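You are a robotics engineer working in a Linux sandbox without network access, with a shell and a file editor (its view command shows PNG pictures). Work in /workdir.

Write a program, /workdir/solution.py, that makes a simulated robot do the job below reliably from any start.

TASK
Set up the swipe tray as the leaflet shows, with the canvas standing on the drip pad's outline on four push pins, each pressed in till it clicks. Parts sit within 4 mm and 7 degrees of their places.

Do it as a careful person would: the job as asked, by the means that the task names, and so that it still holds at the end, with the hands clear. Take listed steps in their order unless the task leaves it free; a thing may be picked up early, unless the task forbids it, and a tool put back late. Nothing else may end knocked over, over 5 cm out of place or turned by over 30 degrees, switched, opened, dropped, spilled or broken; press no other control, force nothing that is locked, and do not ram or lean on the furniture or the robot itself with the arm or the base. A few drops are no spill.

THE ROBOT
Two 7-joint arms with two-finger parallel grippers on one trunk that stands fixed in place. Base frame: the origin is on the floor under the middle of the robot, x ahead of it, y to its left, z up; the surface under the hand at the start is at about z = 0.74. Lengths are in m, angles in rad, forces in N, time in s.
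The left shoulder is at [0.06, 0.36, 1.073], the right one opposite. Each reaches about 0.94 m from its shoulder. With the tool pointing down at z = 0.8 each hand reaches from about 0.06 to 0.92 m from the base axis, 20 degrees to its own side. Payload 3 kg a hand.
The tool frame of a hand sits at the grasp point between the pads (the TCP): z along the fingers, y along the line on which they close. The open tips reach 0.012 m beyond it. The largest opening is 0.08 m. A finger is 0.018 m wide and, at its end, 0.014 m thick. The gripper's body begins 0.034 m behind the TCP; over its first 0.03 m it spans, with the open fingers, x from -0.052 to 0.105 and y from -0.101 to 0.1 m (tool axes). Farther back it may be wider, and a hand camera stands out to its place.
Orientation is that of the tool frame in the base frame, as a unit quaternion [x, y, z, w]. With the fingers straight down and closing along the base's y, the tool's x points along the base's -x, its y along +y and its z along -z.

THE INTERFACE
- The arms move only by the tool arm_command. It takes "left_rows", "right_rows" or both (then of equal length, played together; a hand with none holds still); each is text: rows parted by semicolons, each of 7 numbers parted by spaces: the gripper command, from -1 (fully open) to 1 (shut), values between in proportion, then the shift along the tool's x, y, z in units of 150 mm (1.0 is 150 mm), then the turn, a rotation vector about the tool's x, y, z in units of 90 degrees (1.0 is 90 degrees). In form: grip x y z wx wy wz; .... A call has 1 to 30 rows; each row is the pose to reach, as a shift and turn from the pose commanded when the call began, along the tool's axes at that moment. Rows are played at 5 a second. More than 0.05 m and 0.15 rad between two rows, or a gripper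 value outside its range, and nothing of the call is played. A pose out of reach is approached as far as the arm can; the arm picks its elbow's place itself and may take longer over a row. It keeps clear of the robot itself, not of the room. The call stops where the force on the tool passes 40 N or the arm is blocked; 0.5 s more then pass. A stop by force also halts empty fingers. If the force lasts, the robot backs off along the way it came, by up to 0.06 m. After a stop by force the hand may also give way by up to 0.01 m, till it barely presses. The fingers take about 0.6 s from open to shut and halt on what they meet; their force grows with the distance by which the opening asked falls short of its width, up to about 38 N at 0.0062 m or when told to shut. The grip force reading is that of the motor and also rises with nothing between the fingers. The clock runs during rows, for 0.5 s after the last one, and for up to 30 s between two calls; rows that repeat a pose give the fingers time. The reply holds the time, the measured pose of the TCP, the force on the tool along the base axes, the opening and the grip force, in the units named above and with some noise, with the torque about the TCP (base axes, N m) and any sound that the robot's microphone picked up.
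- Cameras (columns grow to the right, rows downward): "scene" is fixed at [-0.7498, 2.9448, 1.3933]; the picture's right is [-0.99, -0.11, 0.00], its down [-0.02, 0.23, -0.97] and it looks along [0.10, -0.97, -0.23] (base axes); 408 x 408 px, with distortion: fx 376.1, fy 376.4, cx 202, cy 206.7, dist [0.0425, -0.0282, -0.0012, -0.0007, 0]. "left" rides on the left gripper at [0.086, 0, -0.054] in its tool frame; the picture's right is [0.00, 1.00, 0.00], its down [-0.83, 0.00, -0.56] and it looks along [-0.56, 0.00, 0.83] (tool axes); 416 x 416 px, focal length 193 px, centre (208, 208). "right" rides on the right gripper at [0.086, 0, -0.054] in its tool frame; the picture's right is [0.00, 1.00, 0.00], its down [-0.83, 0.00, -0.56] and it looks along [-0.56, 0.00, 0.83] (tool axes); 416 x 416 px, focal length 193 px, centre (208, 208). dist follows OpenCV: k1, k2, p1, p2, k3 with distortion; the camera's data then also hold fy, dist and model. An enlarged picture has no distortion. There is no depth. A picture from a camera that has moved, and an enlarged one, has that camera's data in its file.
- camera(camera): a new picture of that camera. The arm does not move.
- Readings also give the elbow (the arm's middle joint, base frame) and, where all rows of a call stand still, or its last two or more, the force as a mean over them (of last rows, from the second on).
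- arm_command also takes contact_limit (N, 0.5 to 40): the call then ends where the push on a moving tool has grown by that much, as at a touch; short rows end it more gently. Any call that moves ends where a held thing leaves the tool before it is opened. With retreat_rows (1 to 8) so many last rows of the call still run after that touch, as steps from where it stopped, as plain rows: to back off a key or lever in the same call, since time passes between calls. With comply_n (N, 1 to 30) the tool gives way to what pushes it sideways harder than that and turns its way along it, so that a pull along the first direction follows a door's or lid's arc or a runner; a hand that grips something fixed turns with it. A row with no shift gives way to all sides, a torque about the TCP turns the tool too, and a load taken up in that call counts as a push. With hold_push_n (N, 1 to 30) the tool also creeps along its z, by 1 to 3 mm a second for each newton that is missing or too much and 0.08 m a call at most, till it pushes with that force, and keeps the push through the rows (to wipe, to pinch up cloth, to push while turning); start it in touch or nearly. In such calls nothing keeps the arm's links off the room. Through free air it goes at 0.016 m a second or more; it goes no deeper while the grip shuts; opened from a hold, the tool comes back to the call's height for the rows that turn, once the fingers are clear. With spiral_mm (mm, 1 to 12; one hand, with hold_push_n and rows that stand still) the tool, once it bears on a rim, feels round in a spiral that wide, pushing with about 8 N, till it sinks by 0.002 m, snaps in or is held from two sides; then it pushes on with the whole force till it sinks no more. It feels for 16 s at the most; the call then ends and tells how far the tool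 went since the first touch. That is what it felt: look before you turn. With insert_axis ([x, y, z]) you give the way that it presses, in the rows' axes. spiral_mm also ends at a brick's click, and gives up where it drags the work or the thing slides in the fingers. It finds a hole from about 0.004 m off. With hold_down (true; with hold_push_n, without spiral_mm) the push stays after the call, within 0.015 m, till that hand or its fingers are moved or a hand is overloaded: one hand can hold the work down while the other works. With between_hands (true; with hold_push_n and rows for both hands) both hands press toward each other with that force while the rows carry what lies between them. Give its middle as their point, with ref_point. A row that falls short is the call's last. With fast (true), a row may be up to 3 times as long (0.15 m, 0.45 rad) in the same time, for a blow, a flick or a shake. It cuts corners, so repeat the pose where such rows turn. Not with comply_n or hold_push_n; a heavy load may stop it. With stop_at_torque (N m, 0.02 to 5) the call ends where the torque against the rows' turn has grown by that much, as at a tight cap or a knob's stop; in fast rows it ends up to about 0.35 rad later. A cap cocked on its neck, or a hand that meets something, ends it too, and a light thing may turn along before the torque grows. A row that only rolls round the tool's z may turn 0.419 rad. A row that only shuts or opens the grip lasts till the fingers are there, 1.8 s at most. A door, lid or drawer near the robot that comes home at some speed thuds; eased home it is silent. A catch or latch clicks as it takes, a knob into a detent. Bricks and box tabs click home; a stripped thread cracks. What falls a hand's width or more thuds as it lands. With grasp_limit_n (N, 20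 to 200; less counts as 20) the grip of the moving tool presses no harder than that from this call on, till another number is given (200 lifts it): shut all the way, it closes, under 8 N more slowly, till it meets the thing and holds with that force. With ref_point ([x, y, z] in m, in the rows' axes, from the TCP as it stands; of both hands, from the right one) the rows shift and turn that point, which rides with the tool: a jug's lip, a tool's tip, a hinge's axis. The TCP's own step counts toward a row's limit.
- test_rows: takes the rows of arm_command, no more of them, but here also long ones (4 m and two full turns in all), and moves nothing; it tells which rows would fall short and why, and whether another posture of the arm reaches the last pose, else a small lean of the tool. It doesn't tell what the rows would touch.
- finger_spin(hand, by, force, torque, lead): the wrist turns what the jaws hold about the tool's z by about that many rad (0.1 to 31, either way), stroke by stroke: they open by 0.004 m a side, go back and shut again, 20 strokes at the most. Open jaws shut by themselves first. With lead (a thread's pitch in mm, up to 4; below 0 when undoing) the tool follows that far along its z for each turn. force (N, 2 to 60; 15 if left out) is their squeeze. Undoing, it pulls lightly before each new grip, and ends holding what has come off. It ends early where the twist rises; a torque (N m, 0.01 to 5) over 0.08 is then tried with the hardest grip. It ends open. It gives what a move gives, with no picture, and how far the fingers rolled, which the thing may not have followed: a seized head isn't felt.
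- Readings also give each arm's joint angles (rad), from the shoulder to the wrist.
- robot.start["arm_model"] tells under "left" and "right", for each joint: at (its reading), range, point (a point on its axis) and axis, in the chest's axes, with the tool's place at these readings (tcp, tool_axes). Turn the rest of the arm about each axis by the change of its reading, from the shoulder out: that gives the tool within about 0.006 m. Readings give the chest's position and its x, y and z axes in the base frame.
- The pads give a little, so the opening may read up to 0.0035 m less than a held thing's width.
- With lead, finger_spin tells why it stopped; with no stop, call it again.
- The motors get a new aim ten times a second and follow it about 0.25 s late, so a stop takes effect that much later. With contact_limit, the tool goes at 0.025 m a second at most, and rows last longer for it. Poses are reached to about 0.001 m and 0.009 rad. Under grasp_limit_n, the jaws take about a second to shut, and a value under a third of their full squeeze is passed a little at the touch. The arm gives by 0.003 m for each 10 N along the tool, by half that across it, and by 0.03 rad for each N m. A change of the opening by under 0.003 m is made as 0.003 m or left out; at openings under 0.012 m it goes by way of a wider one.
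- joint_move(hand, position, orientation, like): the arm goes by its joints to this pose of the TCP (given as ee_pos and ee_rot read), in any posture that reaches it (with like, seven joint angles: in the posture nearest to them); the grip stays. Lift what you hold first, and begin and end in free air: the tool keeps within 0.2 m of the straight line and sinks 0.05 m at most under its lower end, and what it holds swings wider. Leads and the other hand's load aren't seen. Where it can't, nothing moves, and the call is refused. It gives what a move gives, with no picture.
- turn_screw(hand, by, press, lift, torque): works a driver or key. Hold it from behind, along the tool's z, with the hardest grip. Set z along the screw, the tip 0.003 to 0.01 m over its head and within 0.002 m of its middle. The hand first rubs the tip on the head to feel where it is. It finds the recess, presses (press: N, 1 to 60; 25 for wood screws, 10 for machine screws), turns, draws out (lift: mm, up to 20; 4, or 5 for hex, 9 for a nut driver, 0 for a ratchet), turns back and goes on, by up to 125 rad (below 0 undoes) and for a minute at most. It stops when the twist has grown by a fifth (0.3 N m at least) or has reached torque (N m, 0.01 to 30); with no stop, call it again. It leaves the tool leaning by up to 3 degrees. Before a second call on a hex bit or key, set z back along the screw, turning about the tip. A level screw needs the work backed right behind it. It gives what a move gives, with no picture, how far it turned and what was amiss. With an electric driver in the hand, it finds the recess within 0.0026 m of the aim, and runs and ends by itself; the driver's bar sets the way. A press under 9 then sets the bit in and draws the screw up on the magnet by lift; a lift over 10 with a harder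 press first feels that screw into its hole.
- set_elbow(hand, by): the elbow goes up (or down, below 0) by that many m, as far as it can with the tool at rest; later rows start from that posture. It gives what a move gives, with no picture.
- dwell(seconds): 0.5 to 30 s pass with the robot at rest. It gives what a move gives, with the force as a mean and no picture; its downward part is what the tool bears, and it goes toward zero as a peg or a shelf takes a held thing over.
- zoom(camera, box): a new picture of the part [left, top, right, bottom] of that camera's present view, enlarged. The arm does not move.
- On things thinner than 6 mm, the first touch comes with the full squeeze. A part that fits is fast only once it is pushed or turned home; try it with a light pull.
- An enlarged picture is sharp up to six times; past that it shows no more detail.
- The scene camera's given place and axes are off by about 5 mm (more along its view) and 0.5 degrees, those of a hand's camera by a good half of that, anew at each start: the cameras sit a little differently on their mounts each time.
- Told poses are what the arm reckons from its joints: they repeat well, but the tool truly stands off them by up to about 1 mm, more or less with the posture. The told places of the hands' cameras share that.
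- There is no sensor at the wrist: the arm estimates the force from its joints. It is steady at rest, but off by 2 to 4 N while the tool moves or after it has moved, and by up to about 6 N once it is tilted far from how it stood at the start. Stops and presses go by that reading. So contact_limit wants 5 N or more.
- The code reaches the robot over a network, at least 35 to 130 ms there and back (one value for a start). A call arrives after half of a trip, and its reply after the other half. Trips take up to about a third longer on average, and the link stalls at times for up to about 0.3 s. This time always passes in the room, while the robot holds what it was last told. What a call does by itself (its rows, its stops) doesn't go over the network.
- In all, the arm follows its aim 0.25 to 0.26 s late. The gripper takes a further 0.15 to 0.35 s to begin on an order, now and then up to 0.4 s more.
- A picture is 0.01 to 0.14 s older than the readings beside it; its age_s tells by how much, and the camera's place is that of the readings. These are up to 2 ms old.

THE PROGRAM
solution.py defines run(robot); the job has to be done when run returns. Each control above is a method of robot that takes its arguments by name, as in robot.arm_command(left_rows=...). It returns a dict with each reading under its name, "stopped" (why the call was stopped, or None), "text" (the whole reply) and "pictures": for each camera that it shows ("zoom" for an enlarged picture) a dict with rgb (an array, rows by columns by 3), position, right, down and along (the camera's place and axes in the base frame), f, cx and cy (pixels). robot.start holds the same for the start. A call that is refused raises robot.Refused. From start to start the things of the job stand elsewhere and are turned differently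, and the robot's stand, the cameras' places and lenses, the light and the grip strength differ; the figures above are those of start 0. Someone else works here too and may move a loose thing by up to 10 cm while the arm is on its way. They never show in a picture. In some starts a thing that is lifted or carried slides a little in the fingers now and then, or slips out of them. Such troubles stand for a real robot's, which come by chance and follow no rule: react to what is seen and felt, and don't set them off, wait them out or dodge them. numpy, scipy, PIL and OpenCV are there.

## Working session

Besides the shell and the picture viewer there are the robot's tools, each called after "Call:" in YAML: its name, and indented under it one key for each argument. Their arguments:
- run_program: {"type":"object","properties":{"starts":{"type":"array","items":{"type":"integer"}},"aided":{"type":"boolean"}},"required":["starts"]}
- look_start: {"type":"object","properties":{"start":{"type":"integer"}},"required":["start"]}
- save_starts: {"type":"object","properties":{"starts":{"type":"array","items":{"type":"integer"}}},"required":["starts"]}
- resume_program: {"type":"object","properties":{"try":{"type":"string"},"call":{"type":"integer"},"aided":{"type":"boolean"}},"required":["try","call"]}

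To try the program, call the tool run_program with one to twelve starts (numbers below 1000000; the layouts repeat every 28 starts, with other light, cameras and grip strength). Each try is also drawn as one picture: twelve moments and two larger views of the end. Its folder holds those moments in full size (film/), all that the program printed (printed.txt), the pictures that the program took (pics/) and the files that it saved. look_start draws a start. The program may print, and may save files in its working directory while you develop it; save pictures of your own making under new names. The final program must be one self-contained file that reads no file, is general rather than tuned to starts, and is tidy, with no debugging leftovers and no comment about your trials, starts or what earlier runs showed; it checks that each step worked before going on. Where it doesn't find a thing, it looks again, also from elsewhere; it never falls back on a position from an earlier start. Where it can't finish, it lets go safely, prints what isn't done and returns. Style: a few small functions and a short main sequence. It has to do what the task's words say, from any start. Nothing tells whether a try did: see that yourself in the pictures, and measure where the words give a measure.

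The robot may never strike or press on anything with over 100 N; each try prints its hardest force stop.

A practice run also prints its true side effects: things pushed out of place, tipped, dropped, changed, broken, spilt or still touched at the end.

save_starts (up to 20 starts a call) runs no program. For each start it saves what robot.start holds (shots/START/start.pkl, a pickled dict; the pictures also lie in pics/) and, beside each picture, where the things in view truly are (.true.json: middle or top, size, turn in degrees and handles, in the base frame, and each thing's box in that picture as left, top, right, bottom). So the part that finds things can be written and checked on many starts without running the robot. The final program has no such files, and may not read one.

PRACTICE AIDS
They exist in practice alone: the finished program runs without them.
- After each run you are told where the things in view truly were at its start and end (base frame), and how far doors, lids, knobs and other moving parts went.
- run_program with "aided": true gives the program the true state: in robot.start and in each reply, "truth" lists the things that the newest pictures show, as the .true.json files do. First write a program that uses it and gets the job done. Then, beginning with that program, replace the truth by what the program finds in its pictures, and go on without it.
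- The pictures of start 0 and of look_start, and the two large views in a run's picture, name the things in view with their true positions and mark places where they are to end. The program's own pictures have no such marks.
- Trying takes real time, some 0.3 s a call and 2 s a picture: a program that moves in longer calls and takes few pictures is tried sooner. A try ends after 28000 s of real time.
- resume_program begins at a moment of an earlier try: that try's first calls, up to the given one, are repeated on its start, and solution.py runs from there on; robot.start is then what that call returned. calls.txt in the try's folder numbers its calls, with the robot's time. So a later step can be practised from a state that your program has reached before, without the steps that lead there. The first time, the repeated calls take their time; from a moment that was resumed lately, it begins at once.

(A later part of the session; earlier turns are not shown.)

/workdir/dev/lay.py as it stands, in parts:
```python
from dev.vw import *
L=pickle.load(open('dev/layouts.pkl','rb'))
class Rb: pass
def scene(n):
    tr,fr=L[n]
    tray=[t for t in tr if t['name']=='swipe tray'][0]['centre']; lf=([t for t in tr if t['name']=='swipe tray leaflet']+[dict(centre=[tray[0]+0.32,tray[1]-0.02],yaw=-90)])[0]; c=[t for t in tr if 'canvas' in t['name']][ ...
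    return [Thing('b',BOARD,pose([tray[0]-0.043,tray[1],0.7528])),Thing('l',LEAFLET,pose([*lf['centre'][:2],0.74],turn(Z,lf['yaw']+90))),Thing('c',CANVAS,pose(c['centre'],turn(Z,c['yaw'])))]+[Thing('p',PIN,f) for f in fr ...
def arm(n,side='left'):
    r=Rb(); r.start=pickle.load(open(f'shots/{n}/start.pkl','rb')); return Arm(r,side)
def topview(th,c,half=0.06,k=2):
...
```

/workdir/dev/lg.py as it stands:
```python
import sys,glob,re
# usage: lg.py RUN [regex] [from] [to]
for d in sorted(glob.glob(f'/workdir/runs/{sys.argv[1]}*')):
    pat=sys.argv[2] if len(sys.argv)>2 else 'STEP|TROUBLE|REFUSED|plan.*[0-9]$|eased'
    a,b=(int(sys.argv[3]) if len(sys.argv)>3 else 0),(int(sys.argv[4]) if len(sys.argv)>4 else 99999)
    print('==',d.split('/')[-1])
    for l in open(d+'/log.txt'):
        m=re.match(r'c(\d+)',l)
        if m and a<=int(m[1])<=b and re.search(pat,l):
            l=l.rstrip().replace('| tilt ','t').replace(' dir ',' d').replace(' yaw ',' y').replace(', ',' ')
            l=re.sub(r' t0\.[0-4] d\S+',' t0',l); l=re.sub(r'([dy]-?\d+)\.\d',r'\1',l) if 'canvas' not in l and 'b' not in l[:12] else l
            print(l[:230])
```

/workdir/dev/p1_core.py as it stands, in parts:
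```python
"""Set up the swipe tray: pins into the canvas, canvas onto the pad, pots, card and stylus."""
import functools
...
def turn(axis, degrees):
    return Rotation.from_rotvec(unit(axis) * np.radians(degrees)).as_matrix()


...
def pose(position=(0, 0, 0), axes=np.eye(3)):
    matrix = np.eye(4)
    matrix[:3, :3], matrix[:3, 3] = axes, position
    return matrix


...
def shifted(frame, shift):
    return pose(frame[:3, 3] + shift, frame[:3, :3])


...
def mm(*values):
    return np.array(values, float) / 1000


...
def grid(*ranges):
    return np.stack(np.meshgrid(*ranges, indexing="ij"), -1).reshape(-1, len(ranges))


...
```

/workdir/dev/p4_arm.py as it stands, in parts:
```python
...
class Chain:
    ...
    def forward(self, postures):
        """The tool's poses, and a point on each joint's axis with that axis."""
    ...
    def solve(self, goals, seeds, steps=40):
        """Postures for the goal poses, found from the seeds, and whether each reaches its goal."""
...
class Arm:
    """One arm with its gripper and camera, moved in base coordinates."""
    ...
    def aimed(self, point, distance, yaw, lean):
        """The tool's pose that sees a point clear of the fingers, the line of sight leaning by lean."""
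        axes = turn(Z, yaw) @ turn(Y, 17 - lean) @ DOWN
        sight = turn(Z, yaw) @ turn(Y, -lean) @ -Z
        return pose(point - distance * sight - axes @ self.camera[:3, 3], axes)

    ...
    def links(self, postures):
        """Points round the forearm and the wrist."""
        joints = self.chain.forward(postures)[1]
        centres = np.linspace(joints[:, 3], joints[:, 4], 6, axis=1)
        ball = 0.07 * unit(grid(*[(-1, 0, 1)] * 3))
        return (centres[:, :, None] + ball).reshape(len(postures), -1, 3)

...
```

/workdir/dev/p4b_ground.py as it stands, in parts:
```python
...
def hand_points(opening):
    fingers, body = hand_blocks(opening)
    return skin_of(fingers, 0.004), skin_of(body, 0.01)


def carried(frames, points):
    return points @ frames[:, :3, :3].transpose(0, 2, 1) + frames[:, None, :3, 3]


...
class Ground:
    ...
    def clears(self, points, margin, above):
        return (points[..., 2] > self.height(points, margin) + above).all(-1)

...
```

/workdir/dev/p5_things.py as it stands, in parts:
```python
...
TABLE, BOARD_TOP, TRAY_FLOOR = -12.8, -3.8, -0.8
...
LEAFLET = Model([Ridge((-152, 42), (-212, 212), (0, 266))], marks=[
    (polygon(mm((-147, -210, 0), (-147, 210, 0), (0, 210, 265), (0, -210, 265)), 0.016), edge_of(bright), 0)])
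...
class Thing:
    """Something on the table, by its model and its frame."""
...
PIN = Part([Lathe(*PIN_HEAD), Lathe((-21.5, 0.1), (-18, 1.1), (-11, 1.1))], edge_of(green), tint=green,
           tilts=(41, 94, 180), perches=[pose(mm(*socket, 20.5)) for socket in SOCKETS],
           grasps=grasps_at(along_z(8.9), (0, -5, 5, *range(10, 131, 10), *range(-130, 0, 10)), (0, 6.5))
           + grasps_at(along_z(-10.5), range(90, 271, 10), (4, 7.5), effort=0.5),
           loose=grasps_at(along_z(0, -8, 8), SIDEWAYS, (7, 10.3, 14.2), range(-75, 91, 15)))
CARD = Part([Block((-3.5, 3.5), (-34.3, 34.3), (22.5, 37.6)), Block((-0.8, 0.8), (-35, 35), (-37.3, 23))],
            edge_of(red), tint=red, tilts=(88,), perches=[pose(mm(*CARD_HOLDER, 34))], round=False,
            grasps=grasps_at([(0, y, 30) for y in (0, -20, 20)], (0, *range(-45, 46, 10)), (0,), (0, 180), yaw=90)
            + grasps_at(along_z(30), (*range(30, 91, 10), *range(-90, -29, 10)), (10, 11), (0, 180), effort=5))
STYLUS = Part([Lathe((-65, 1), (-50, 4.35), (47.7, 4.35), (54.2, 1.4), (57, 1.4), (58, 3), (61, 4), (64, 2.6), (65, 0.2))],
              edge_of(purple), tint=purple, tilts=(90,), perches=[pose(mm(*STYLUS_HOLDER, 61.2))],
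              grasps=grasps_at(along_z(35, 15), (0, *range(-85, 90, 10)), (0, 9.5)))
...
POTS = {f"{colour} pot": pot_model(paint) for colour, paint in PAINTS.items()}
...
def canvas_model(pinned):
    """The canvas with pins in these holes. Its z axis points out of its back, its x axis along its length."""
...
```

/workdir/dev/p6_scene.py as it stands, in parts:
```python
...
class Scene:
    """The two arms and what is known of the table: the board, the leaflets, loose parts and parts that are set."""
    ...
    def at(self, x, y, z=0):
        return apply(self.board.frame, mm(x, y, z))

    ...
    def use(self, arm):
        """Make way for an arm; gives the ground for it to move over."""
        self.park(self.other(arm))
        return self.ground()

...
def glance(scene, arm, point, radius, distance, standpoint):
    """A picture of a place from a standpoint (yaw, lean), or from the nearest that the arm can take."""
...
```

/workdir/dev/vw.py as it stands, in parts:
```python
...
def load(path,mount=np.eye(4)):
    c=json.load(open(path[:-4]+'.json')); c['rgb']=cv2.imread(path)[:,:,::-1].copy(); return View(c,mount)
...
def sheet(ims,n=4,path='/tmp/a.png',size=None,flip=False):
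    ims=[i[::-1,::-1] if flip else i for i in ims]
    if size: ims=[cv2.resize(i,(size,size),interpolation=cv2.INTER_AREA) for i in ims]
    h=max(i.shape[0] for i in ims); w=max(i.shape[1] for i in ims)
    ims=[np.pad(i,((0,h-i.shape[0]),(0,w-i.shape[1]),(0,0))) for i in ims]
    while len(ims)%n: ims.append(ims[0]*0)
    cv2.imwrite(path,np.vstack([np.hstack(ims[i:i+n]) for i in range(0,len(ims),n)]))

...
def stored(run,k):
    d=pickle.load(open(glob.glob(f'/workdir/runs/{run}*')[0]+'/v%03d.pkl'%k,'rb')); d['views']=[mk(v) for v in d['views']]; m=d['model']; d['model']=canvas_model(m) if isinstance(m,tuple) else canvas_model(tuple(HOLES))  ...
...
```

```bash
cd /workdir; python3 dev/lg.py 021 'TROUBLE|REFUSED|eased|feel|board|in hand' | cut -c1-190
```

```text
== 021_start0
c5 board [475.1 -38.2 753.0 t0 y-0.1] 0.7154 0.104 [-4.9 -38.2 -0.0] #0
c29 board [476.5 -35.1 752.5 t0 y-0.2] 0.7368 0.7368 [-1.8 -1.1 0.0] #7
c55 board [480.6 -91.7 752.5 t0 y0.0] 0.5296 0.2037 [4.1 -56.5 0.0] #13
c58 board [479.2 -31.7 752.5 t0 y0.2] 0.705 0.7049 [2.6 3.4 -0.0] #14
c62 in hand canvas [-39.4 -62.4 9.2 t179.7 d-49.0 y0.1] 0.5109 0.5909 [0.1 1.1 1.4] 0.496 0.0247 #15
c84 board [479.9 -34.2 752.5 t0 y0.1] 0.4043 0.4043 [0.7 -2.5 0.0] #19
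c86 in hand pin [-5.2 -3.0 4.3 t100.4 d2 y-41] 0.4955 0.6011 [4.4 -3.2 -4.2] 2.058 0.0207 #20
c88 board [479.9 -34.2 752.5 t0 y0.1] 0.3105 0.3105 [0.8 -2.4 0.0] #21
c90 in hand pin [-6.4 -0.9 5.2 t97.7 d6 y148] 0.5961 0.5961 [-0.0 2.2 0.1] 5.298 0.0207 #22
c92 board [480.0 -33.5 752.5 t0 y0.1] 0.4806 0.3958 [0.8 -1.8 0.0] #23
c94 in hand pin [-6.2 -0.9 5.5 t97.1 d5 y-163] 0.6063 0.6063 [0.2 0.0 0.3] 1.573 0.0207 #24
c115 in hand pin [3.3 -0.0 7.7 t170.5 d179 y-179] 0.5585 0.7113 [1.7 -0.1 -1.4] 0.5071 0.0207 #27
c119 feel [0.0 0.0 0.0] [0.1 -0.1 6.4] [-0.2 1.9 9.5]
c127    eased 0.791 [1.7 -0.4 3.1] True
c147 board [480.0 -34.3 752.5 t0 y0.1] 0.2784 0.2784 [0.8 -2.6 0.0] #32
c150 board [479.2 -31.7 752.5 t0 y0.2] 0.6884 0.6884 [0.0 0.0 -0.0] #33
c154 in hand pin [8.9 -0.0 10.2 t120.4 d-179 y124] 0.4215 0.6153 [1.0 0.5 -0.8] 0.4283 0.0207 #34
c171 in hand pin [3.6 -0.1 7.3 t170.9 d-175 y175] 0.572 0.6968 [1.7 0.1 -1.3] 1.244 0.0207 #37
c176 feel [0.0 0.0 0.0] [0.1 -0.1 6.6] [-0.4 1.8 7.6]
c183    eased 0.7913 [1.2 -1.2 4.1] True
c201 board [480.2 -90.4 752.5 t0 y0.5] 0.3563 0.3206 [1.0 -58.7 0.0] #42
c204 board [479.1 -31.9 752.5 t0 y0.5] 0.6738 0.6724 [-0.1 -0.2 -0.0] #43
c208 in hand pin [-7.3 3.0 7.9 t90.4 d163 y159] 0.6125 0.6125 [0.7 0.4 0.4] 1.704 0.0224 #44
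c225 board [479.8 -34.4 752.5 t0 y0.1] 0.2623 0.2623 [0.8 -2.5 0.0] #47
c228 board [478.8 -31.9 752.5 t0 y0.2] 0.7007 0.7007 [-0.2 0.0 -0.0] #48
c232 in hand pin [11.6 0.1 8.0 t121.5 d180 y173] 0.4294 0.6247 [3.8 0.7 -3.2] 1.905 0.0207 #49
c252 in hand pin [0.9 -0.3 10.1 t166.9 d-178 y173] 0.5312 0.6112 [-0.8 -0.1 1.2] 2.928 0.0207 #52
c257 feel [0.0 0.0 0.0] [0.1 0.4 8.3] [-0.1 1.4 1.9]
c260 feel [-0.1 1.0 0.0] [-0.4 0.7 8.3] [0.9 1.1 1.6]
c263 feel [0.6 1.8 0.0] [0.6 1.9 8.5] [0.0 0.2 0.8]
c266 feel [0.6 2.8 0.0] [0.9 2.8 8.2] [0.7 0.5 1.4]
c269 feel [1.4 3.4 0.0] [1.9 3.0 8.3] [0.9 -0.5 0.5]
c269 TROUBLE the pin does not find its hole press_in:1427 < deliver:1307 < advance:1368 < install:1379 < pin_canvas:1457 < persist:1706
c274 board [479.6 -32.0 752.5 t0 y0.2] 0.5528 0.5528 [0.7 -0.1 -0.0] #54
c283 board [481.0 -92.0 752.5 t0 y-0.0] 0.4477 0.142 [1.4 -60.0 0.0] #56
c286 board [479.3 -32.1 752.5 t0 y0.2] 0.7056 0.7056 [-0.3 -0.0 -0.0] #57
c290 in hand pin [1.5 -0.2 9.7 t167.2 d179 y180] 0.6999 0.6999 [-0.5 0.1 0.4] 0.5188 0.0207 #58
c306 board [480.7 -92.1 752.5 t0 y-0.0] 0.4601 0.2717 [1.4 -60.0 0.0] #61
c309 board [479.6 -32.0 752.5 t0 y0.2] 0.7038 0.7038 [0.3 0.1 -0.0] #62
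c313 in hand pin [9.4 0.9 8.9 t110.7 d-178 y-113] 0.7408 0.7408 [1.1 0.8 -0.7] 1.63 0.0207 #63
c331 in hand pin [3.4 0.1 8.1 t170.6 d-176 y-130] 0.5043 0.7206 [2.0 0.1 -1.2] 0.8261 0.0207 #66
c332 TROUBLE something has been moved confirm:1165 < press_in:1415 < deliver:1307 < advance:1368 < install:1379 < pin_canvas:1457 < persist:1706
c337 board [479.2 -31.9 752.5 t0 y0.2] 0.5541 0.5541 [-0.4 0.0 -0.0] #68
c347 in hand pin [1.1 0.4 9.7 t168.3 d-175 y-171] 0.661 0.661 [-1.1 0.3 0.7] 2.32 0.0207 #70
c349 TROUBLE something has been moved confirm:1165 < press_in:1415 < deliver:1307 < advance:1368 < install:1379 < pin_canvas:1457 < persist:1706
c354 board [479.4 -32.0 752.5 t0 y0.2] 0.5731 0.5731 [0.2 -0.1 -0.0] #72
c376 in hand pin [4.4 0.1 7.3 t170.6 d-176 y161] 0.4866 0.6778 [2.2 -0.3 -1.6] 2.358 0.0207 #76
c381 feel [0.0 0.0 0.0] [0.8 -0.1 13.8] [1.0 -0.8 -4.0]
c384 feel [0.8 -0.6 0.0] [1.3 -0.5 12.5] [1.6 -1.1 -3.1]
c387 feel [1.6 -1.2 0.0] [1.7 -1.1 12.5] [1.4 0.6 -1.8]
c390 feel [2.5 -0.8 0.0] [3.1 -0.3 12.3] [-0.3 0.9 1.1]
c393 feel [2.2 0.2 0.0] [2.4 0.0 12.3] [-0.4 0.5 -1.5]
c393 TROUBLE the pin does not find its hole press_in:1427 < deliver:1307 < advance:1368 < install:1379 < pin_canvas:1457 < persist:1706
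== 021_start1
c3 board [375.3 -88.2 753.0 t0 y0.6] 0.5379 0.05313 [-104.7 -88.2 -0.0] #0
c10 TROUBLE the left arm finds no free way travel:630 < go:616 < glance:974 < calibrate:1027 < get_ready:1614 < persist:1706
c12 board [374.5 -87.4 753.0 t0 y0.5] 0.5369 0.5369 [-0.8 0.8 -0.0] #3
c18 TROUBLE the left arm finds no free way travel:630 < go:616 < glance:974 < calibrate:1027 < get_ready:1614 < persist:1706
c20 board [374.8 -87.5 753.0 t0 y0.5] 0.5281 0.5281 [0.2 -0.1 -0.0] #6
c26 TROUBLE the left arm finds no free way travel:630 < go:616 < glance:974 < calibrate:1027 < get_ready:1614 < persist:1706
c28 board [375.0 -87.4 753.0 t0 y0.5] 0.5342 0.5342 [0.3 0.2 -0.0] #9
c34 TROUBLE the left arm finds no free way travel:630 < go:616 < glance:974 < calibrate:1027 < get_ready:1614 < persist:1706
== 021_start2
c3 board [429.1 -36.9 753.0 t0 y0.4] 0.4213 0.01718 [-50.9 -36.9 0.0] #0
c5 board [426.0 -35.7 753.0 t0 y-0.1] 0.2848 0.02554 [-54.0 -35.7 0.0] #1
c7 board [429.2 -36.6 753.0 t0 y-0.0] 0.5058 0.01141 [-50.8 -36.6 0.0] #2
c14 TROUBLE the leaflet is not to be seen find_leaflets:1021 < get_ready:1612 < persist:1706
c16 board [429.3 -37.3 753.0 t0 y-0.0] 0.412 0.412 [0.1 -0.7 0.0] #9
c18 board [425.8 -35.9 753.0 t0 y-0.1] 0.4486 0.4484 [-3.4 0.7 0.0] #10
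c20 board [429.1 -36.8 753.0 t0 y0.1] 0.5258 0.4861 [-0.1 -0.2 0.0] #11
c26 TROUBLE the leaflet is not to be seen find_leaflets:1021 < get_ready:1612 < persist:1706
c28 board [429.0 -37.2 753.0 t0 y-0.1] 0.4518 0.4374 [-0.1 -0.4 0.0] #18
c34 TROUBLE the leaflet is not to be seen find_leaflets:1021 < get_ready:1612 < persist:1706
c36 board [429.3 -37.2 753.0 t0 y-0.1] 0.4162 0.4161 [0.2 -0.0 0.0] #25
c38 board [425.6 -35.8 753.0 t0 y-0.1] 0.4657 0.4657 [-3.5 1.4 0.0] #26
c44 TROUBLE the leaflet is not to be seen find_leaflets:1021 < get_ready:1612 < persist:1706
```

```bash
cd /workdir; python3 dev/lg.py 021 'cal|leaflet \[' | cut -c1-150 | head -24; python3 - <<'E'
from dev.vw import *
ims=[]
for run,k in (('021_start0',13),('021_start0',14),('021_start0',32),('021_start0',20),('021_start2',0),('021_start2',1),('021_start2',3)):
    d=stored(run,k)
    for v in d['views']:
        im=big(v,d['model'],d['frame'],2); m=cv2.resize(v.free,None,fx=2,fy=2,interpolation=0)==0; im[m]=im[m]*0.5+40
        ims.append(im[::-1,::-1])
sheet(ims,4,size=450)
E
```

```text
== 021_start0
c7 leaflet [920.3 -52.7 740.2 t0 y-1] 0.8891 #1
c7 leaflet [1076.1 480.6 740.2 t0 y-0] 0.6539 #2
c15 cal [4.8 1.9 0.2 0.9 -4.3 0.4] [476.2 -35.7 753.3 t0 y-0] 0.1399 #3
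c24 cal [0.2 -2.5 3.7 -0.9 5.2 -1.4] [478.4 -34.0 752.5 t0 y0] 0.1153 #4
c27 leaflet [920.3 -50.3 739.7 t0 y-1] 0.8601 #5
c27 leaflet [1079.1 483.5 739.7 t0 y0] 0.6505 #6
== 021_start1
c6 leaflet [811.5 -131.8 740.2 t0 y3] 0.8032 #1
c6 leaflet [969.7 432.4 740.2 t0 y0] 0.6536 #2
c10 TROUBLE the left arm finds no free way travel:630 < go:616 < glance:974 < calibrate:1027 < get_ready:1614 < persist:1706
c14 leaflet [811.2 -131.4 740.2 t0 y3] 0.8022 #4
c14 leaflet [969.5 432.8 740.2 t0 y0] 0.6725 #5
c18 TROUBLE the left arm finds no free way travel:630 < go:616 < glance:974 < calibrate:1027 < get_ready:1614 < persist:1706
c22 leaflet [811.0 -131.4 740.2 t0 y2] 0.8022 #7
c22 leaflet [969.9 433.3 740.2 t0 y0] 0.6498 #8
c26 TROUBLE the left arm finds no free way travel:630 < go:616 < glance:974 < calibrate:1027 < get_ready:1614 < persist:1706
c30 leaflet [811.4 -131.5 740.2 t0 y3] 0.8052 #10
c30 leaflet [969.6 432.6 740.2 t0 y0] 0.6754 #11
c34 TROUBLE the left arm finds no free way travel:630 < go:616 < glance:974 < calibrate:1027 < get_ready:1614 < persist:1706
== 021_start2
c10 leaflet [873.3 -49.2 740.2 t0 y-2] 0.517 #3
c10 leaflet [1030.1 483.6 740.2 t0 y0] 0.5229 #4
c12 leaflet [873.2 -52.4 740.2 t0 y-3] 0.4579 #5
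```

View /tmp/a.png

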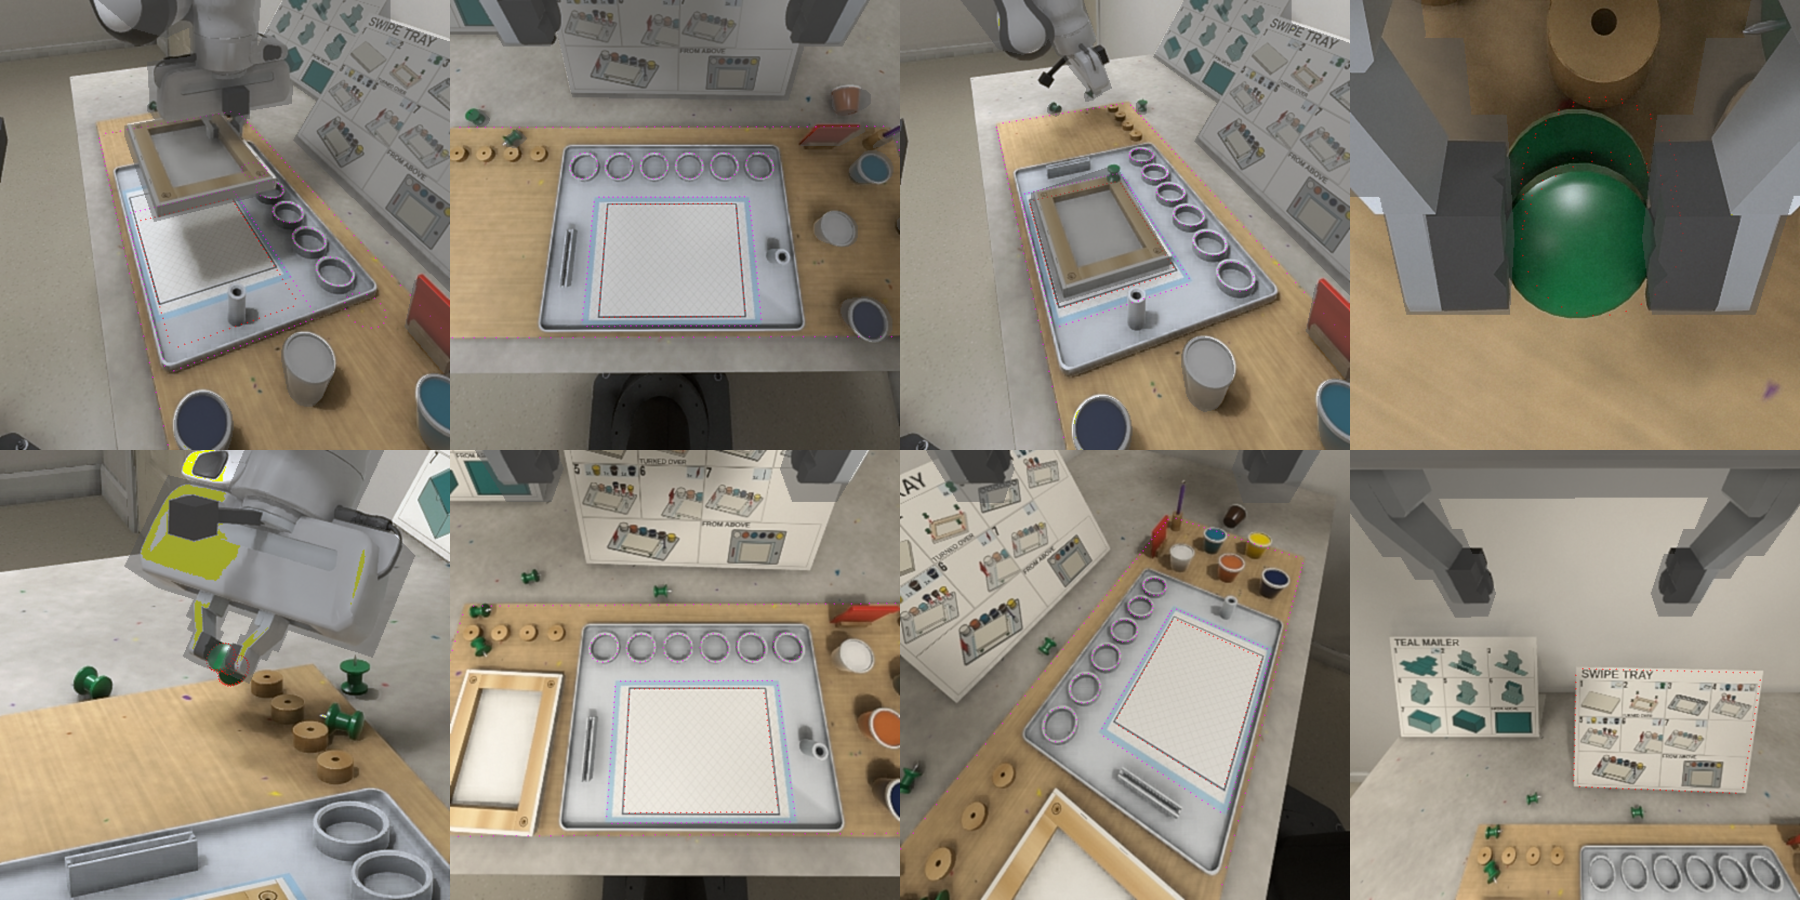

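```bash
cd /workdir; python3 dev/lg.py 021_start0 'inspect|confirm|over|grip|stopped|found' 236 381 | cut -c1-150; python3 - <<'E'
from dev.vw import *
ims=[]
for run,k in (('021_start0',52),('021_start0',53),('021_start0',38),('021_start0',55),('021_start0',67),('021_start0',77)):
    d=stored(run,k)
    for v in d['views'][:1]:
        im=big(v,d['model'],d['frame'],2) if d['model'] else bgr(v); 
        ims.append(im[::-1,::-1])
sheet(ims,3,size=450)
E
```

```text
== 021_start0
c241 inspect pin [586.4 322.1 765.4 t40.0 d-120 y-112] 0.7777 [-1.4 -1.7 -1.9] #50
c244 confirm [586.5 322.2 765.4 t40.0 d-120 y-120] 0.7103 [0.2 0.0 0.0] #51
c246 gripped left pin [583.6 316.9 772.3 t150.2 d60 y59] [1.7 -0.2 8.9 t169.8 d-178 y179] 0.02208 0.0207 2
c253 over [418.0 -118.6 780.8 t0 y-74] [418.8 -118.8 839.8 t166.9 d-74 y105] 8
c254 confirm [418.3 -119.1 769.3 t0 y-74] 0.9782 [0.3 -0.6 0.0] #53
c257     arm_command ['stopped in row 5 (left hand): the force on the tool changed by as much']
c260     arm_command ['stopped in row 6 (left hand): the force on the tool changed by as much']
c263     arm_command ['stopped in row 6 (left hand): the force on the tool changed by as much']
c266     arm_command ['stopped in row 5 (left hand): the force on the tool changed by as much']
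c269     arm_command ['stopped in row 5 (left hand): the force on the tool changed by as much']
c280 found canvas [456.5 -31.8 761.0 t0 y-100.0] 0.5808 [402.1 -173.4 760.2 t0 y170.0] 0.3372
c290 over [478.3 267.9 765.4 t41.0 d-29 y-29] [484.2 265.0 823.0 t152.0 d150 y150] 8
c298 inspect pin [493.2 259.8 760.8 t93.8 d-30 y95] 0.6534 [14.5 -8.5 -4.8] #59
c301 confirm [493.0 260.1 760.8 t93.8 d-30 y150] 0.653 [-0.2 0.3 0.0] #60
c303 gripped left pin [503.1 254.1 766.2 t156.2 d150 y150] [8.3 0.1 9.6 t110.0 d-179 y-179] 0.02208 0.0207 4
c314 over [533.7 268.2 765.4 t41.0 d-119 y-119] [532.0 265.9 828.0 t151.8 d-120 y62] 8
c322 inspect pin [533.2 269.2 765.5 t40.1 d-119 y-107] 0.7902 [-0.8 0.7 -0.1] #64
c325 confirm [533.4 269.2 765.5 t40.1 d-119 y-119] 0.7459 [0.1 0.0 0.0] #65
c327 gripped left pin [530.3 264.0 772.8 t149.8 d60 y60] [1.5 0.0 9.3 t170.0 d179 y179] 0.02208 0.0207 2
c331 over [531.6 42.8 781.0 t0 y-40] [531.6 42.9 841.0 t170.1 d-39 y140] 8
c332 confirm [532.3 43.5 769.5 t0 y-40] 0.003089 [0.6 0.7 -0.0] #67
c332 TROUBLE something has been moved confirm:1165 < press_in:1415 < deliver:1307 < advance:1368 < install:1379 < pin_canvas:1457 < persist:1706
c343 found canvas [456.2 -31.7 761.0 t0 y-100.0] 0.5824 [390.8 -184.2 760.2 t0 y130.0] 0.3354
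c348 over [531.3 42.9 781.0 t0 y-40] [531.5 42.8 840.3 t168.3 d-45 y140] 8
c349 confirm [524.1 43.0 769.5 t0 y-40] 0.2049 [-7.2 0.1 -0.0] #71
c349 TROUBLE something has been moved confirm:1165 < press_in:1415 < deliver:1307 < advance:1368 < install:1379 < pin_canvas:1457 < persist:1706
c360 found pin [719.1 336.6 751.2 t180.0 d0 y180] 0.9251 [531.9 41.4 769.2 t41.0 d120 y120] 0.8058
c366 found canvas [445.5 -31.8 761.0 t0 y80.0] 0.5818 [401.9 -173.4 760.2 t0 y170.0] 0.339
c372 found white pot [519.3 -281.4 771.2 t0 y0] 0.845 [533.7 -130.2 773.9 t80.0 d-100 y-100] 0.6647
c372 found copper pot [753.3 -371.4 761.1 t80.0 d100 y100] 0.5857 [659.7 -306.6 787.0 t0 y0] 0.3866
c372 found teal pot [612.9 -360.6 771.2 t0 y0] 0.6462
c372 found navy pot [396.9 -295.8 771.2 t180.0 d0 y180] 0.4391
c372 found umber pot [526.5 -418.2 771.2 t0 y0] 0.6531 [418.5 -317.4 770.1 t80.0 d140 y140] 0.3617
c372 found yellow pot [400.5 -486.6 761.1 t80.0 d-80 y-80] 0.6792 [756.9 -371.4 761.1 t80.0 d120 y120] 0.2325
c372 found card [670.2 -296.5 786.5 t0 y0] 0.9574 [713.2 -292.3 742.4 t88.0 d90 y90] 0.2901
c372 found stylus [668.5 -392.5 813.7 t0 y0] 0.6352
c377 over [400.4 64.0 781.0 t0 y-159] [399.1 63.2 839.6 t170.7 d-162 y20] 8
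c378 confirm [401.1 62.4 769.5 t0 y-159] 0.4296 [0.7 -1.5 0.0] #77
c381     arm_command ['stopped in row 4 (left hand): the force on the tool changed by as much']
```

View /tmp/a.png

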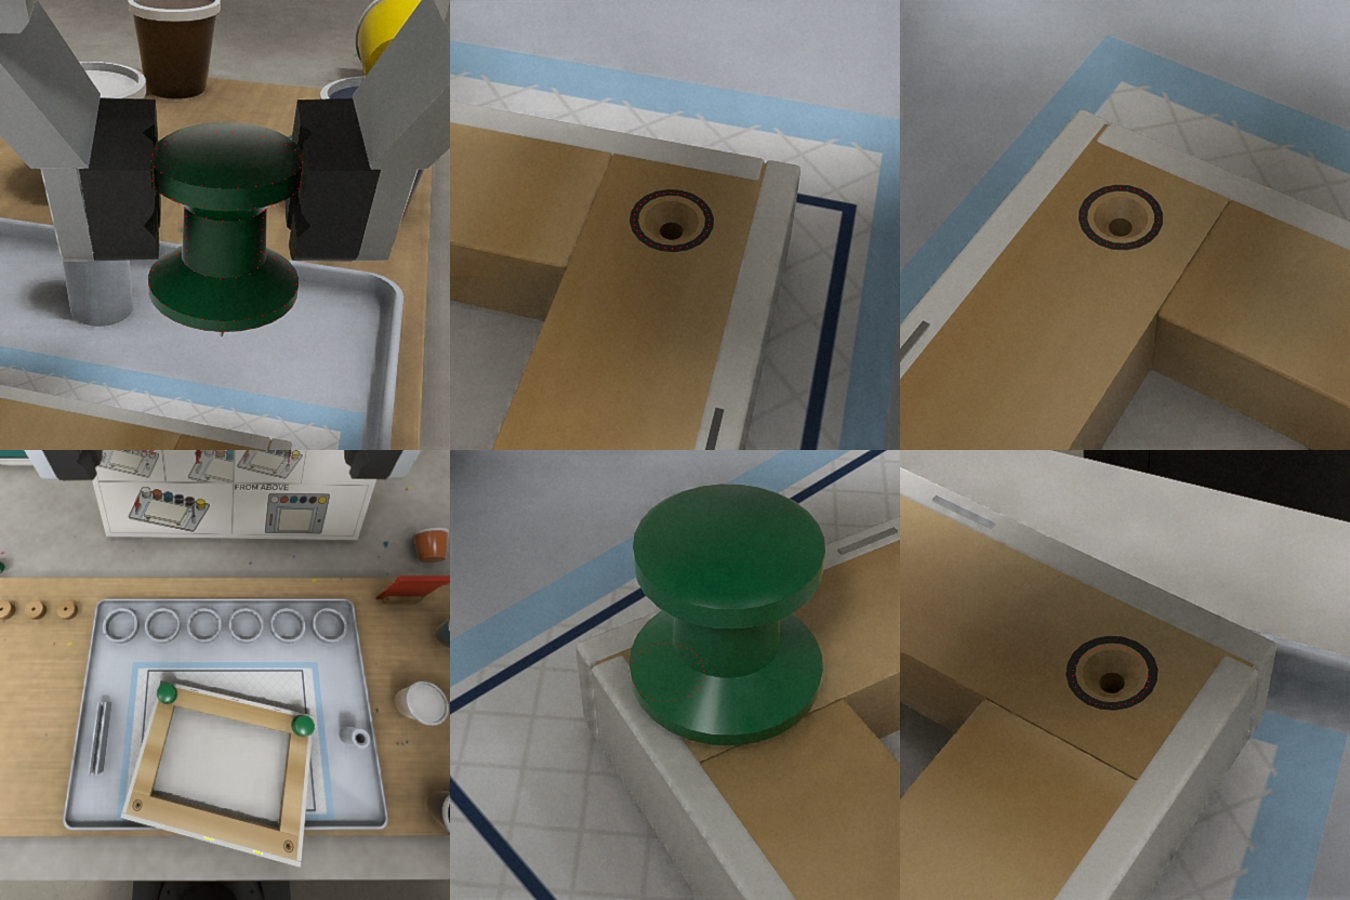

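```bash
cd /workdir; cat > dev/mock.py <<'E'
"""Kinematic stand-in for the robot: tests planning only."""
from dev.vw import *
import dev.vw as W
L=pickle.load(open('dev/layouts.pkl','rb'))
LOG=[]
def note(*a,**k): LOG.append(a)
W.note=note
class Rb:
    class Refused(Exception): pass
def setp(arm,q):
    arm.posture=q; arm.tool=arm.chain.forward(q[None])[0][0]
    if arm.held: arm.held.frame=arm.tool@arm.hold
def play(self,poses,openings=None,**o):
    for p in poses:
        q,ok=self.chain.solve(p[None],[self.posture],steps=12); setp(self,q[0])
    if openings is not None: self.opening=self.width=openings[-1]
    STAT['calls']+=1
Arm.play=play
def swing(self,goal,posture): setp(self,posture); STAT['calls']+=1
Arm.swing=swing
class V:
    def hide(self,*a): pass
    hide_hand=hide
Arm.zoom=lambda *a:V(); Arm.look=Arm.zoom
STAT={'calls':0}
def make(n,seed=0):
    rng=np.random.default_rng(seed*100+n)
    r=Rb(); r.start=pickle.load(open(f'shots/{n}/start.pkl','rb')); S=Scene(r)
    tr,fr=L[n]; T={}
    for t in tr: T[t['name']]=t
    tray=T['swipe tray']['centre']; S.board.frame=pose([tray[0]-0.043,tray[1],0.7528])
    lf=T.get('swipe tray leaflet',dict(centre=[tray[0]+0.34,tray[1]-0.02],yaw=-90))
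    S.leaflets=[Thing('l',LEAFLET,pose([*lf['centre'][:2],0.74],turn(Z,lf['yaw']+90))@pose(mm(55,0,0))),Thing('m',LEAFLET,pose(S.at(599,522,TABLE)))]
    c=T['small blank canvas']
    things=[Thing('canvas',canvas_model(()),pose(c['centre'],turn(Z,c['yaw'])))]+[Thing('pin',PIN,f) for f in fr]
    for name,m in POTS.items():
        t=T.get(name.replace(' ',' paint '))
        if t: things.append(Thing(name,m,pose(t['centre'],turn(Z,rng.uniform(0,360))@turn(Y,80 if t['tilt']>45 else 0))))
    things+=[Thing('card',CARD,S.board.frame@CARD.perches[0]),Thing('stylus',STYLUS,S.board.frame@STYLUS.perches[0])]
    return S,things
E
python3 - <<'E'
from dev.mock import *
print({n:len([t for t in {t['name'] for t in L[n][0]} if 'pot' in t]) for n in L}); print(L[0][0][0])
S,things=make(1); S.clutter=0.13; arm=S.left
glance(S,arm,S.board.place,0.15,0.36,(0,0)); print(arm.posture)
ground=S.use(arm); standpoint=(-70,38)
offers = grid((0, -20, 20, -45, 45), (0, 12)) + standpoint
goals = np.array([arm.aimed(S.board.place,0.3, arm.sign * yaw, lean) for yaw, lean in offers])
p,c=arm.postures(goals,ground); print(np.round(c,2)); k=(c+np.abs(offers - standpoint).sum(1) / 10).argmin(); print(p[k],goals[k][:3,3])
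points=np.concatenate(hand_points(0.08))
for level in min(goals[k][2, 3], arm.tool[2, 3]) + mm(0, 40, 80, 130, 190, 260, 340):
    ends = np.array([shifted(end, max(level - end[2, 3], 0) * Z) for end in (arm.tool, goals[k])])
    postures, reached = arm.chain.solve(ends, [arm.posture, p[k]])
    way = np.linspace(*postures, 40)
    swept = np.concatenate([carried(arm.chain.forward(way)[0], points), arm.links(way)], 1)
    print(round(level,3),reached,ground.clears(swept,16,0.016).sum(),postures[0],postures[1])
print(arm.chain.low,arm.chain.high)
E
```

```text
{0: 5, 1: 5, 2: 6, 3: 5, 4: 6, 5: 6, 6: 6, 7: 6, 8: 6, 9: 6, 10: 6, 11: 6, 12: 6, 13: 4, 14: 5, 15: 6, 16: 6, 17: 6, 18: 5, 19: 6, 20: 4, 21: 6, 22: 6, 23: 5, 24: 6, 25: 6, 26: 6, 27: 6}
{'name': 'small blank canvas', 'centre': [0.49, 0.27, 0.757], 'size': [0.203, 0.152, 0.017], 'yaw': 0.0, 'tilt': 0, 'foot_top_z': [0.749, 0.766], 'box': [59, 203, 94, 210]}
[0.4632 0.2851 0.366  1.7804 0.1202 1.2989 0.7816]
[0.37 0.88 0.42 0.69 0.34 1.05 0.43 0.56 0.37 0.8 ]
[ 0.8609 -0.185   0.0626  2.6926  0.3991  0.3041 -0.6589] [ 0.349  -0.0052  0.9697]
0.97 [ True  True] 40 [0.4757 0.2838 0.352  1.7803 0.1242 1.2993 0.7788] [ 0.8437 -0.1851  0.081   2.692   0.4077  0.3053 -0.665 ]
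1.01 [ True  True] 40 [0.4757 0.2838 0.352  1.7803 0.1242 1.2993 0.7788] [ 0.816  -0.2819  0.0883  2.6653  0.3338  0.4276 -0.5979]
1.05 [ True  True] 40 [0.4739 0.2724 0.3535 1.7595 0.1268 1.3309 0.782 ] [ 0.8074 -0.3601  0.0812  2.622   0.2833  0.5477 -0.551 ]
1.1 [ True  True] 40 [0.4695 0.2429 0.3578 1.6704 0.1334 1.4472 0.7962] [ 0.8051 -0.4322  0.0684  2.5482  0.2391  0.6918 -0.5083]
1.16 [ True  True] 40 [0.4687 0.2337 0.3624 1.5306 0.1354 1.5938 0.8197] [ 0.7908 -0.4841  0.068   2.4343  0.2124  0.8564 -0.4776]
1.23 [ True  True] 40 [0.4808 0.2683 0.3666 1.3059 0.1281 1.7816 0.8592] [ 0.7775 -0.5024  0.0667  2.2709  0.1925  1.0369 -0.4503]
1.31 [ True  True] 40 [0.5411 0.4236 0.3733 0.8629 0.0912 2.0663 0.9341] [ 0.7674 -0.4753  0.0637  2.0447  0.1767  1.2345 -0.4228]
[-2.8623 -1.7279 -2.8623  0.55   -2.8623 -0.576  -3.6477] [2.8623 1.7279 2.8623 3.0369 2.8623 3.1241 2.0769]
```

```bash
cd /workdir; wc -l dev/*.py; cat dev/p1_core.py dev/p2_shapes.py
```

```text
    47 dev/base.py
    43 dev/cal0.py
    55 dev/dbg.py
     4 dev/ed.py
    17 dev/lay.py
    21 dev/layouts.py
    12 dev/lg.py
    40 dev/mock.py
    85 dev/p1_core.py
   102 dev/p2_shapes.py
   274 dev/p3_sight.py
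   187 dev/p4_arm.py
    56 dev/p4b_ground.py
   166 dev/p5_things.py
   228 dev/p6_scene.py
   284 dev/p7_handle.py
   234 dev/p8_steps.py
    26 dev/p9_main.py
    35 dev/stub.py
    24 dev/sv.py
    79 dev/t1.py
    35 dev/t2.py
    13 dev/t3.py
    56 dev/vw.py
    15 dev/x_once.py
  2138 total
"""Set up the swipe tray: pins into the canvas, canvas onto the pad, pots, card and stylus."""
import functools
import itertools

import cv2
import numpy as np
from scipy import ndimage, optimize, spatial
from scipy.spatial.transform import Rotation

X, Y, Z = np.eye(3)
DOWN = np.diag([-1.0, 1.0, -1.0])


# ---------------------------------------------------------------- geometry

class Trouble(Exception):
    """A step went otherwise than planned."""


def unit(v):
    v = np.asarray(v, float)
    return v / np.maximum(np.linalg.norm(v, axis=-1, keepdims=True), 1e-12)


def turn(axis, degrees):
    return Rotation.from_rotvec(unit(axis) * np.radians(degrees)).as_matrix()


def angle(a, b):
    return np.degrees(np.arccos(np.clip(unit(a) @ unit(b), -1, 1)))


def pose(position=(0, 0, 0), axes=np.eye(3)):
    matrix = np.eye(4)
    matrix[:3, :3], matrix[:3, 3] = axes, position
    return matrix


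def twist(values):
    """The pose given by a shift and a rotation vector."""
    return pose(values[:3], Rotation.from_rotvec(values[3:6]).as_matrix())


def untwist(frame):
    return np.r_[frame[:3, 3], Rotation.from_matrix(frame[:3, :3]).as_rotvec()]


def inverse(frame):
    return pose(-frame[:3, :3].T @ frame[:3, 3], frame[:3, :3].T)


def apply(frame, points):
    return np.asarray(points, float) @ frame[:3, :3].T + frame[:3, 3]


def shifted(frame, shift):
    return pose(frame[:3, 3] + shift, frame[:3, :3])


def heading(frame):
    return np.degrees(np.arctan2(frame[1, 0], frame[0, 0]))


def between(start, end, step=0.04, degrees=7.5):
    """Poses along the straight way from start (left out) to end."""
    way = untwist(inverse(start) @ end)
    count = max(np.linalg.norm(way[:3]) / step, np.degrees(np.linalg.norm(way[3:])) / degrees, 1)
    return [start @ twist(way * part) for part in np.linspace(0, 1, int(np.ceil(count)) + 1)[1:]]


def mm(*values):
    return np.array(values, float) / 1000


def aligning(source, target):
    """The least rotation that takes one direction to another."""
    return Rotation.align_vectors([target], [source])[0].as_matrix()


def grid(*ranges):
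    return np.stack(np.meshgrid(*ranges, indexing="ij"), -1).reshape(-1, len(ranges))


def spaced(low, high, step):
    return np.linspace(low, high, int(np.ceil((high - low) / step - 1e-6)) + 1)


# ---------------------------------------------------------------- shapes (given in mm)

class Block:
    """A box, by its extent along x, y and z."""

    def __init__(self, *spans):
        self.low, self.high = mm(*spans).T

    def holds(self, points):
        return np.all((points > self.low) & (points < self.high), -1)

    def surface(self, step):
        sides = [spaced(low, high, step) for low, high in zip(self.low, self.high)]
        return np.concatenate([grid(*sides[:k], sides[k][[0, -1]], *sides[k + 1:]) for k in range(3)])

    def curves(self, eye):
        ends = list(zip(self.low, self.high))
        lines = [grid(*ends[:k], spaced(*ends[k], 0.004)[1:-1], *ends[k + 1:]) for k in range(3)]
        return np.concatenate(lines), np.repeat(np.eye(3), [len(line) for line in lines], 0)


class Ridge(Block):
    """A box that narrows along x to a ridge at x = 0."""

    def surface(self, step):
        points = super().surface(step)
        points[:, 0] *= 1 - points[:, 2] / self.high[2]
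        return points


class Lathe:
    """A solid of revolution about z, by heights and radii."""

    def __init__(self, *profile, at=(0, 0)):
        self.heights, self.radii = mm(*profile).T
        self.at = mm(*at, 0)

    def holds(self, points):
        points = points - self.at
        return np.hypot(points[..., 0], points[..., 1]) < np.interp(points[..., 2], self.heights, self.radii, -1, -1)

    def surface(self, step):
        corners = np.c_[np.r_[0, self.radii, 0], np.r_[self.heights[0], self.heights, self.heights[-1]]]
        profile = np.concatenate([a + np.outer(spaced(0, 1, step / (np.linalg.norm(b - a) + 1e-9)), b - a)
                                  for a, b in zip(corners, corners[1:])])
        return self.at + np.concatenate([ring(r, h, int(6.3 * r / step) + 3)[0] for r, h in profile])

    def curves(self, eye):
        """The rims, and the lines along which the flanks turn away from the eye."""
        eye = eye - self.at
        found = [ring(r, h, int(2600 * r)) for r, h in zip(self.radii, self.heights)]
        for h, rise, r, flare in zip(self.heights, np.diff(self.heights), self.radii, np.diff(self.radii)):
            cosine = (r + flare / rise * (eye[2] - h)) / np.hypot(eye[0], eye[1])
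            parts = spaced(0, 1, 0.002 / np.hypot(rise, flare))[1:-1, None]
            for sign in (-1, 1) if abs(cosine) < 1 else ():
                bearing = np.arctan2(eye[1], eye[0]) + sign * np.arccos(cosine)
                out = np.array([np.cos(bearing), np.sin(bearing), 0])
                line = flare * out + rise * Z
                found.append((r * out + h * Z + parts * line, unit(line) + 0 * parts))
        points, tangents = map(np.concatenate, zip(*found))
        return points + self.at, tangents


def ring(radius, height, count, at=(0, 0)):
    """Points on a level circle with their tangents, clockwise from above."""
    bearing = np.linspace(0, 2 * np.pi, count, endpoint=False)
    out = np.c_[np.cos(bearing), np.sin(bearing), 0 * bearing]
    return radius * out + [*at, height], np.cross(out, Z)


def polygon(corners, step=0.008):
    """Points along a closed line with their tangents."""
    corners = np.asarray(corners, float)
    sides = [(a + np.outer(spaced(0, 1, step / np.linalg.norm(b - a))[1:-1], b - a), unit(b - a))
             for a, b in zip(corners, np.roll(corners, -1, 0))]
    return np.concatenate([p for p, _ in sides]), np.concatenate([t + 0 * p for p, t in sides])


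def rectangle(xs, ys, height, step=0.008):
    return polygon(mm(*[(xs[i], ys[j], height) for i, j in ((0, 0), (0, 1), (1, 1), (1, 0))]), step)


def joined(*curves):
    return tuple(map(np.concatenate, zip(*curves)))


def skin_of(solids, step):
    return np.concatenate([solid.surface(step) for solid in solids])


def hand_blocks(opening):
    """The gripper in its tool frame: the fingers first, then the body with its cameras."""
    fingers = []
    for inner, outer, wide, zs in ((0, 15, 9, (-8, 11.3)), (5, 21, 10, (-17, -8)), (10, 26.5, 11, (-37, -17))):
        inner, outer = inner + 500 * opening + 0.01, outer + 500 * opening
        fingers += [Block((-wide, wide), ys, zs) for ys in ((inner, outer), (-outer, -inner))]
    body = [Block((-21, 21), (-104, 104), (-115, -36)), Block((-52, -28), (-17, 17), (-86, -48)),
            Block((20, 80), (-6, 6), (-102, -70)), Block((76, 99), (-14, 14), (-86, -52)),
            Block((99, 111), (-14, 14), (-82, -63)), Lathe((-265, 50), (-110, 46))]
    return fingers, body
```

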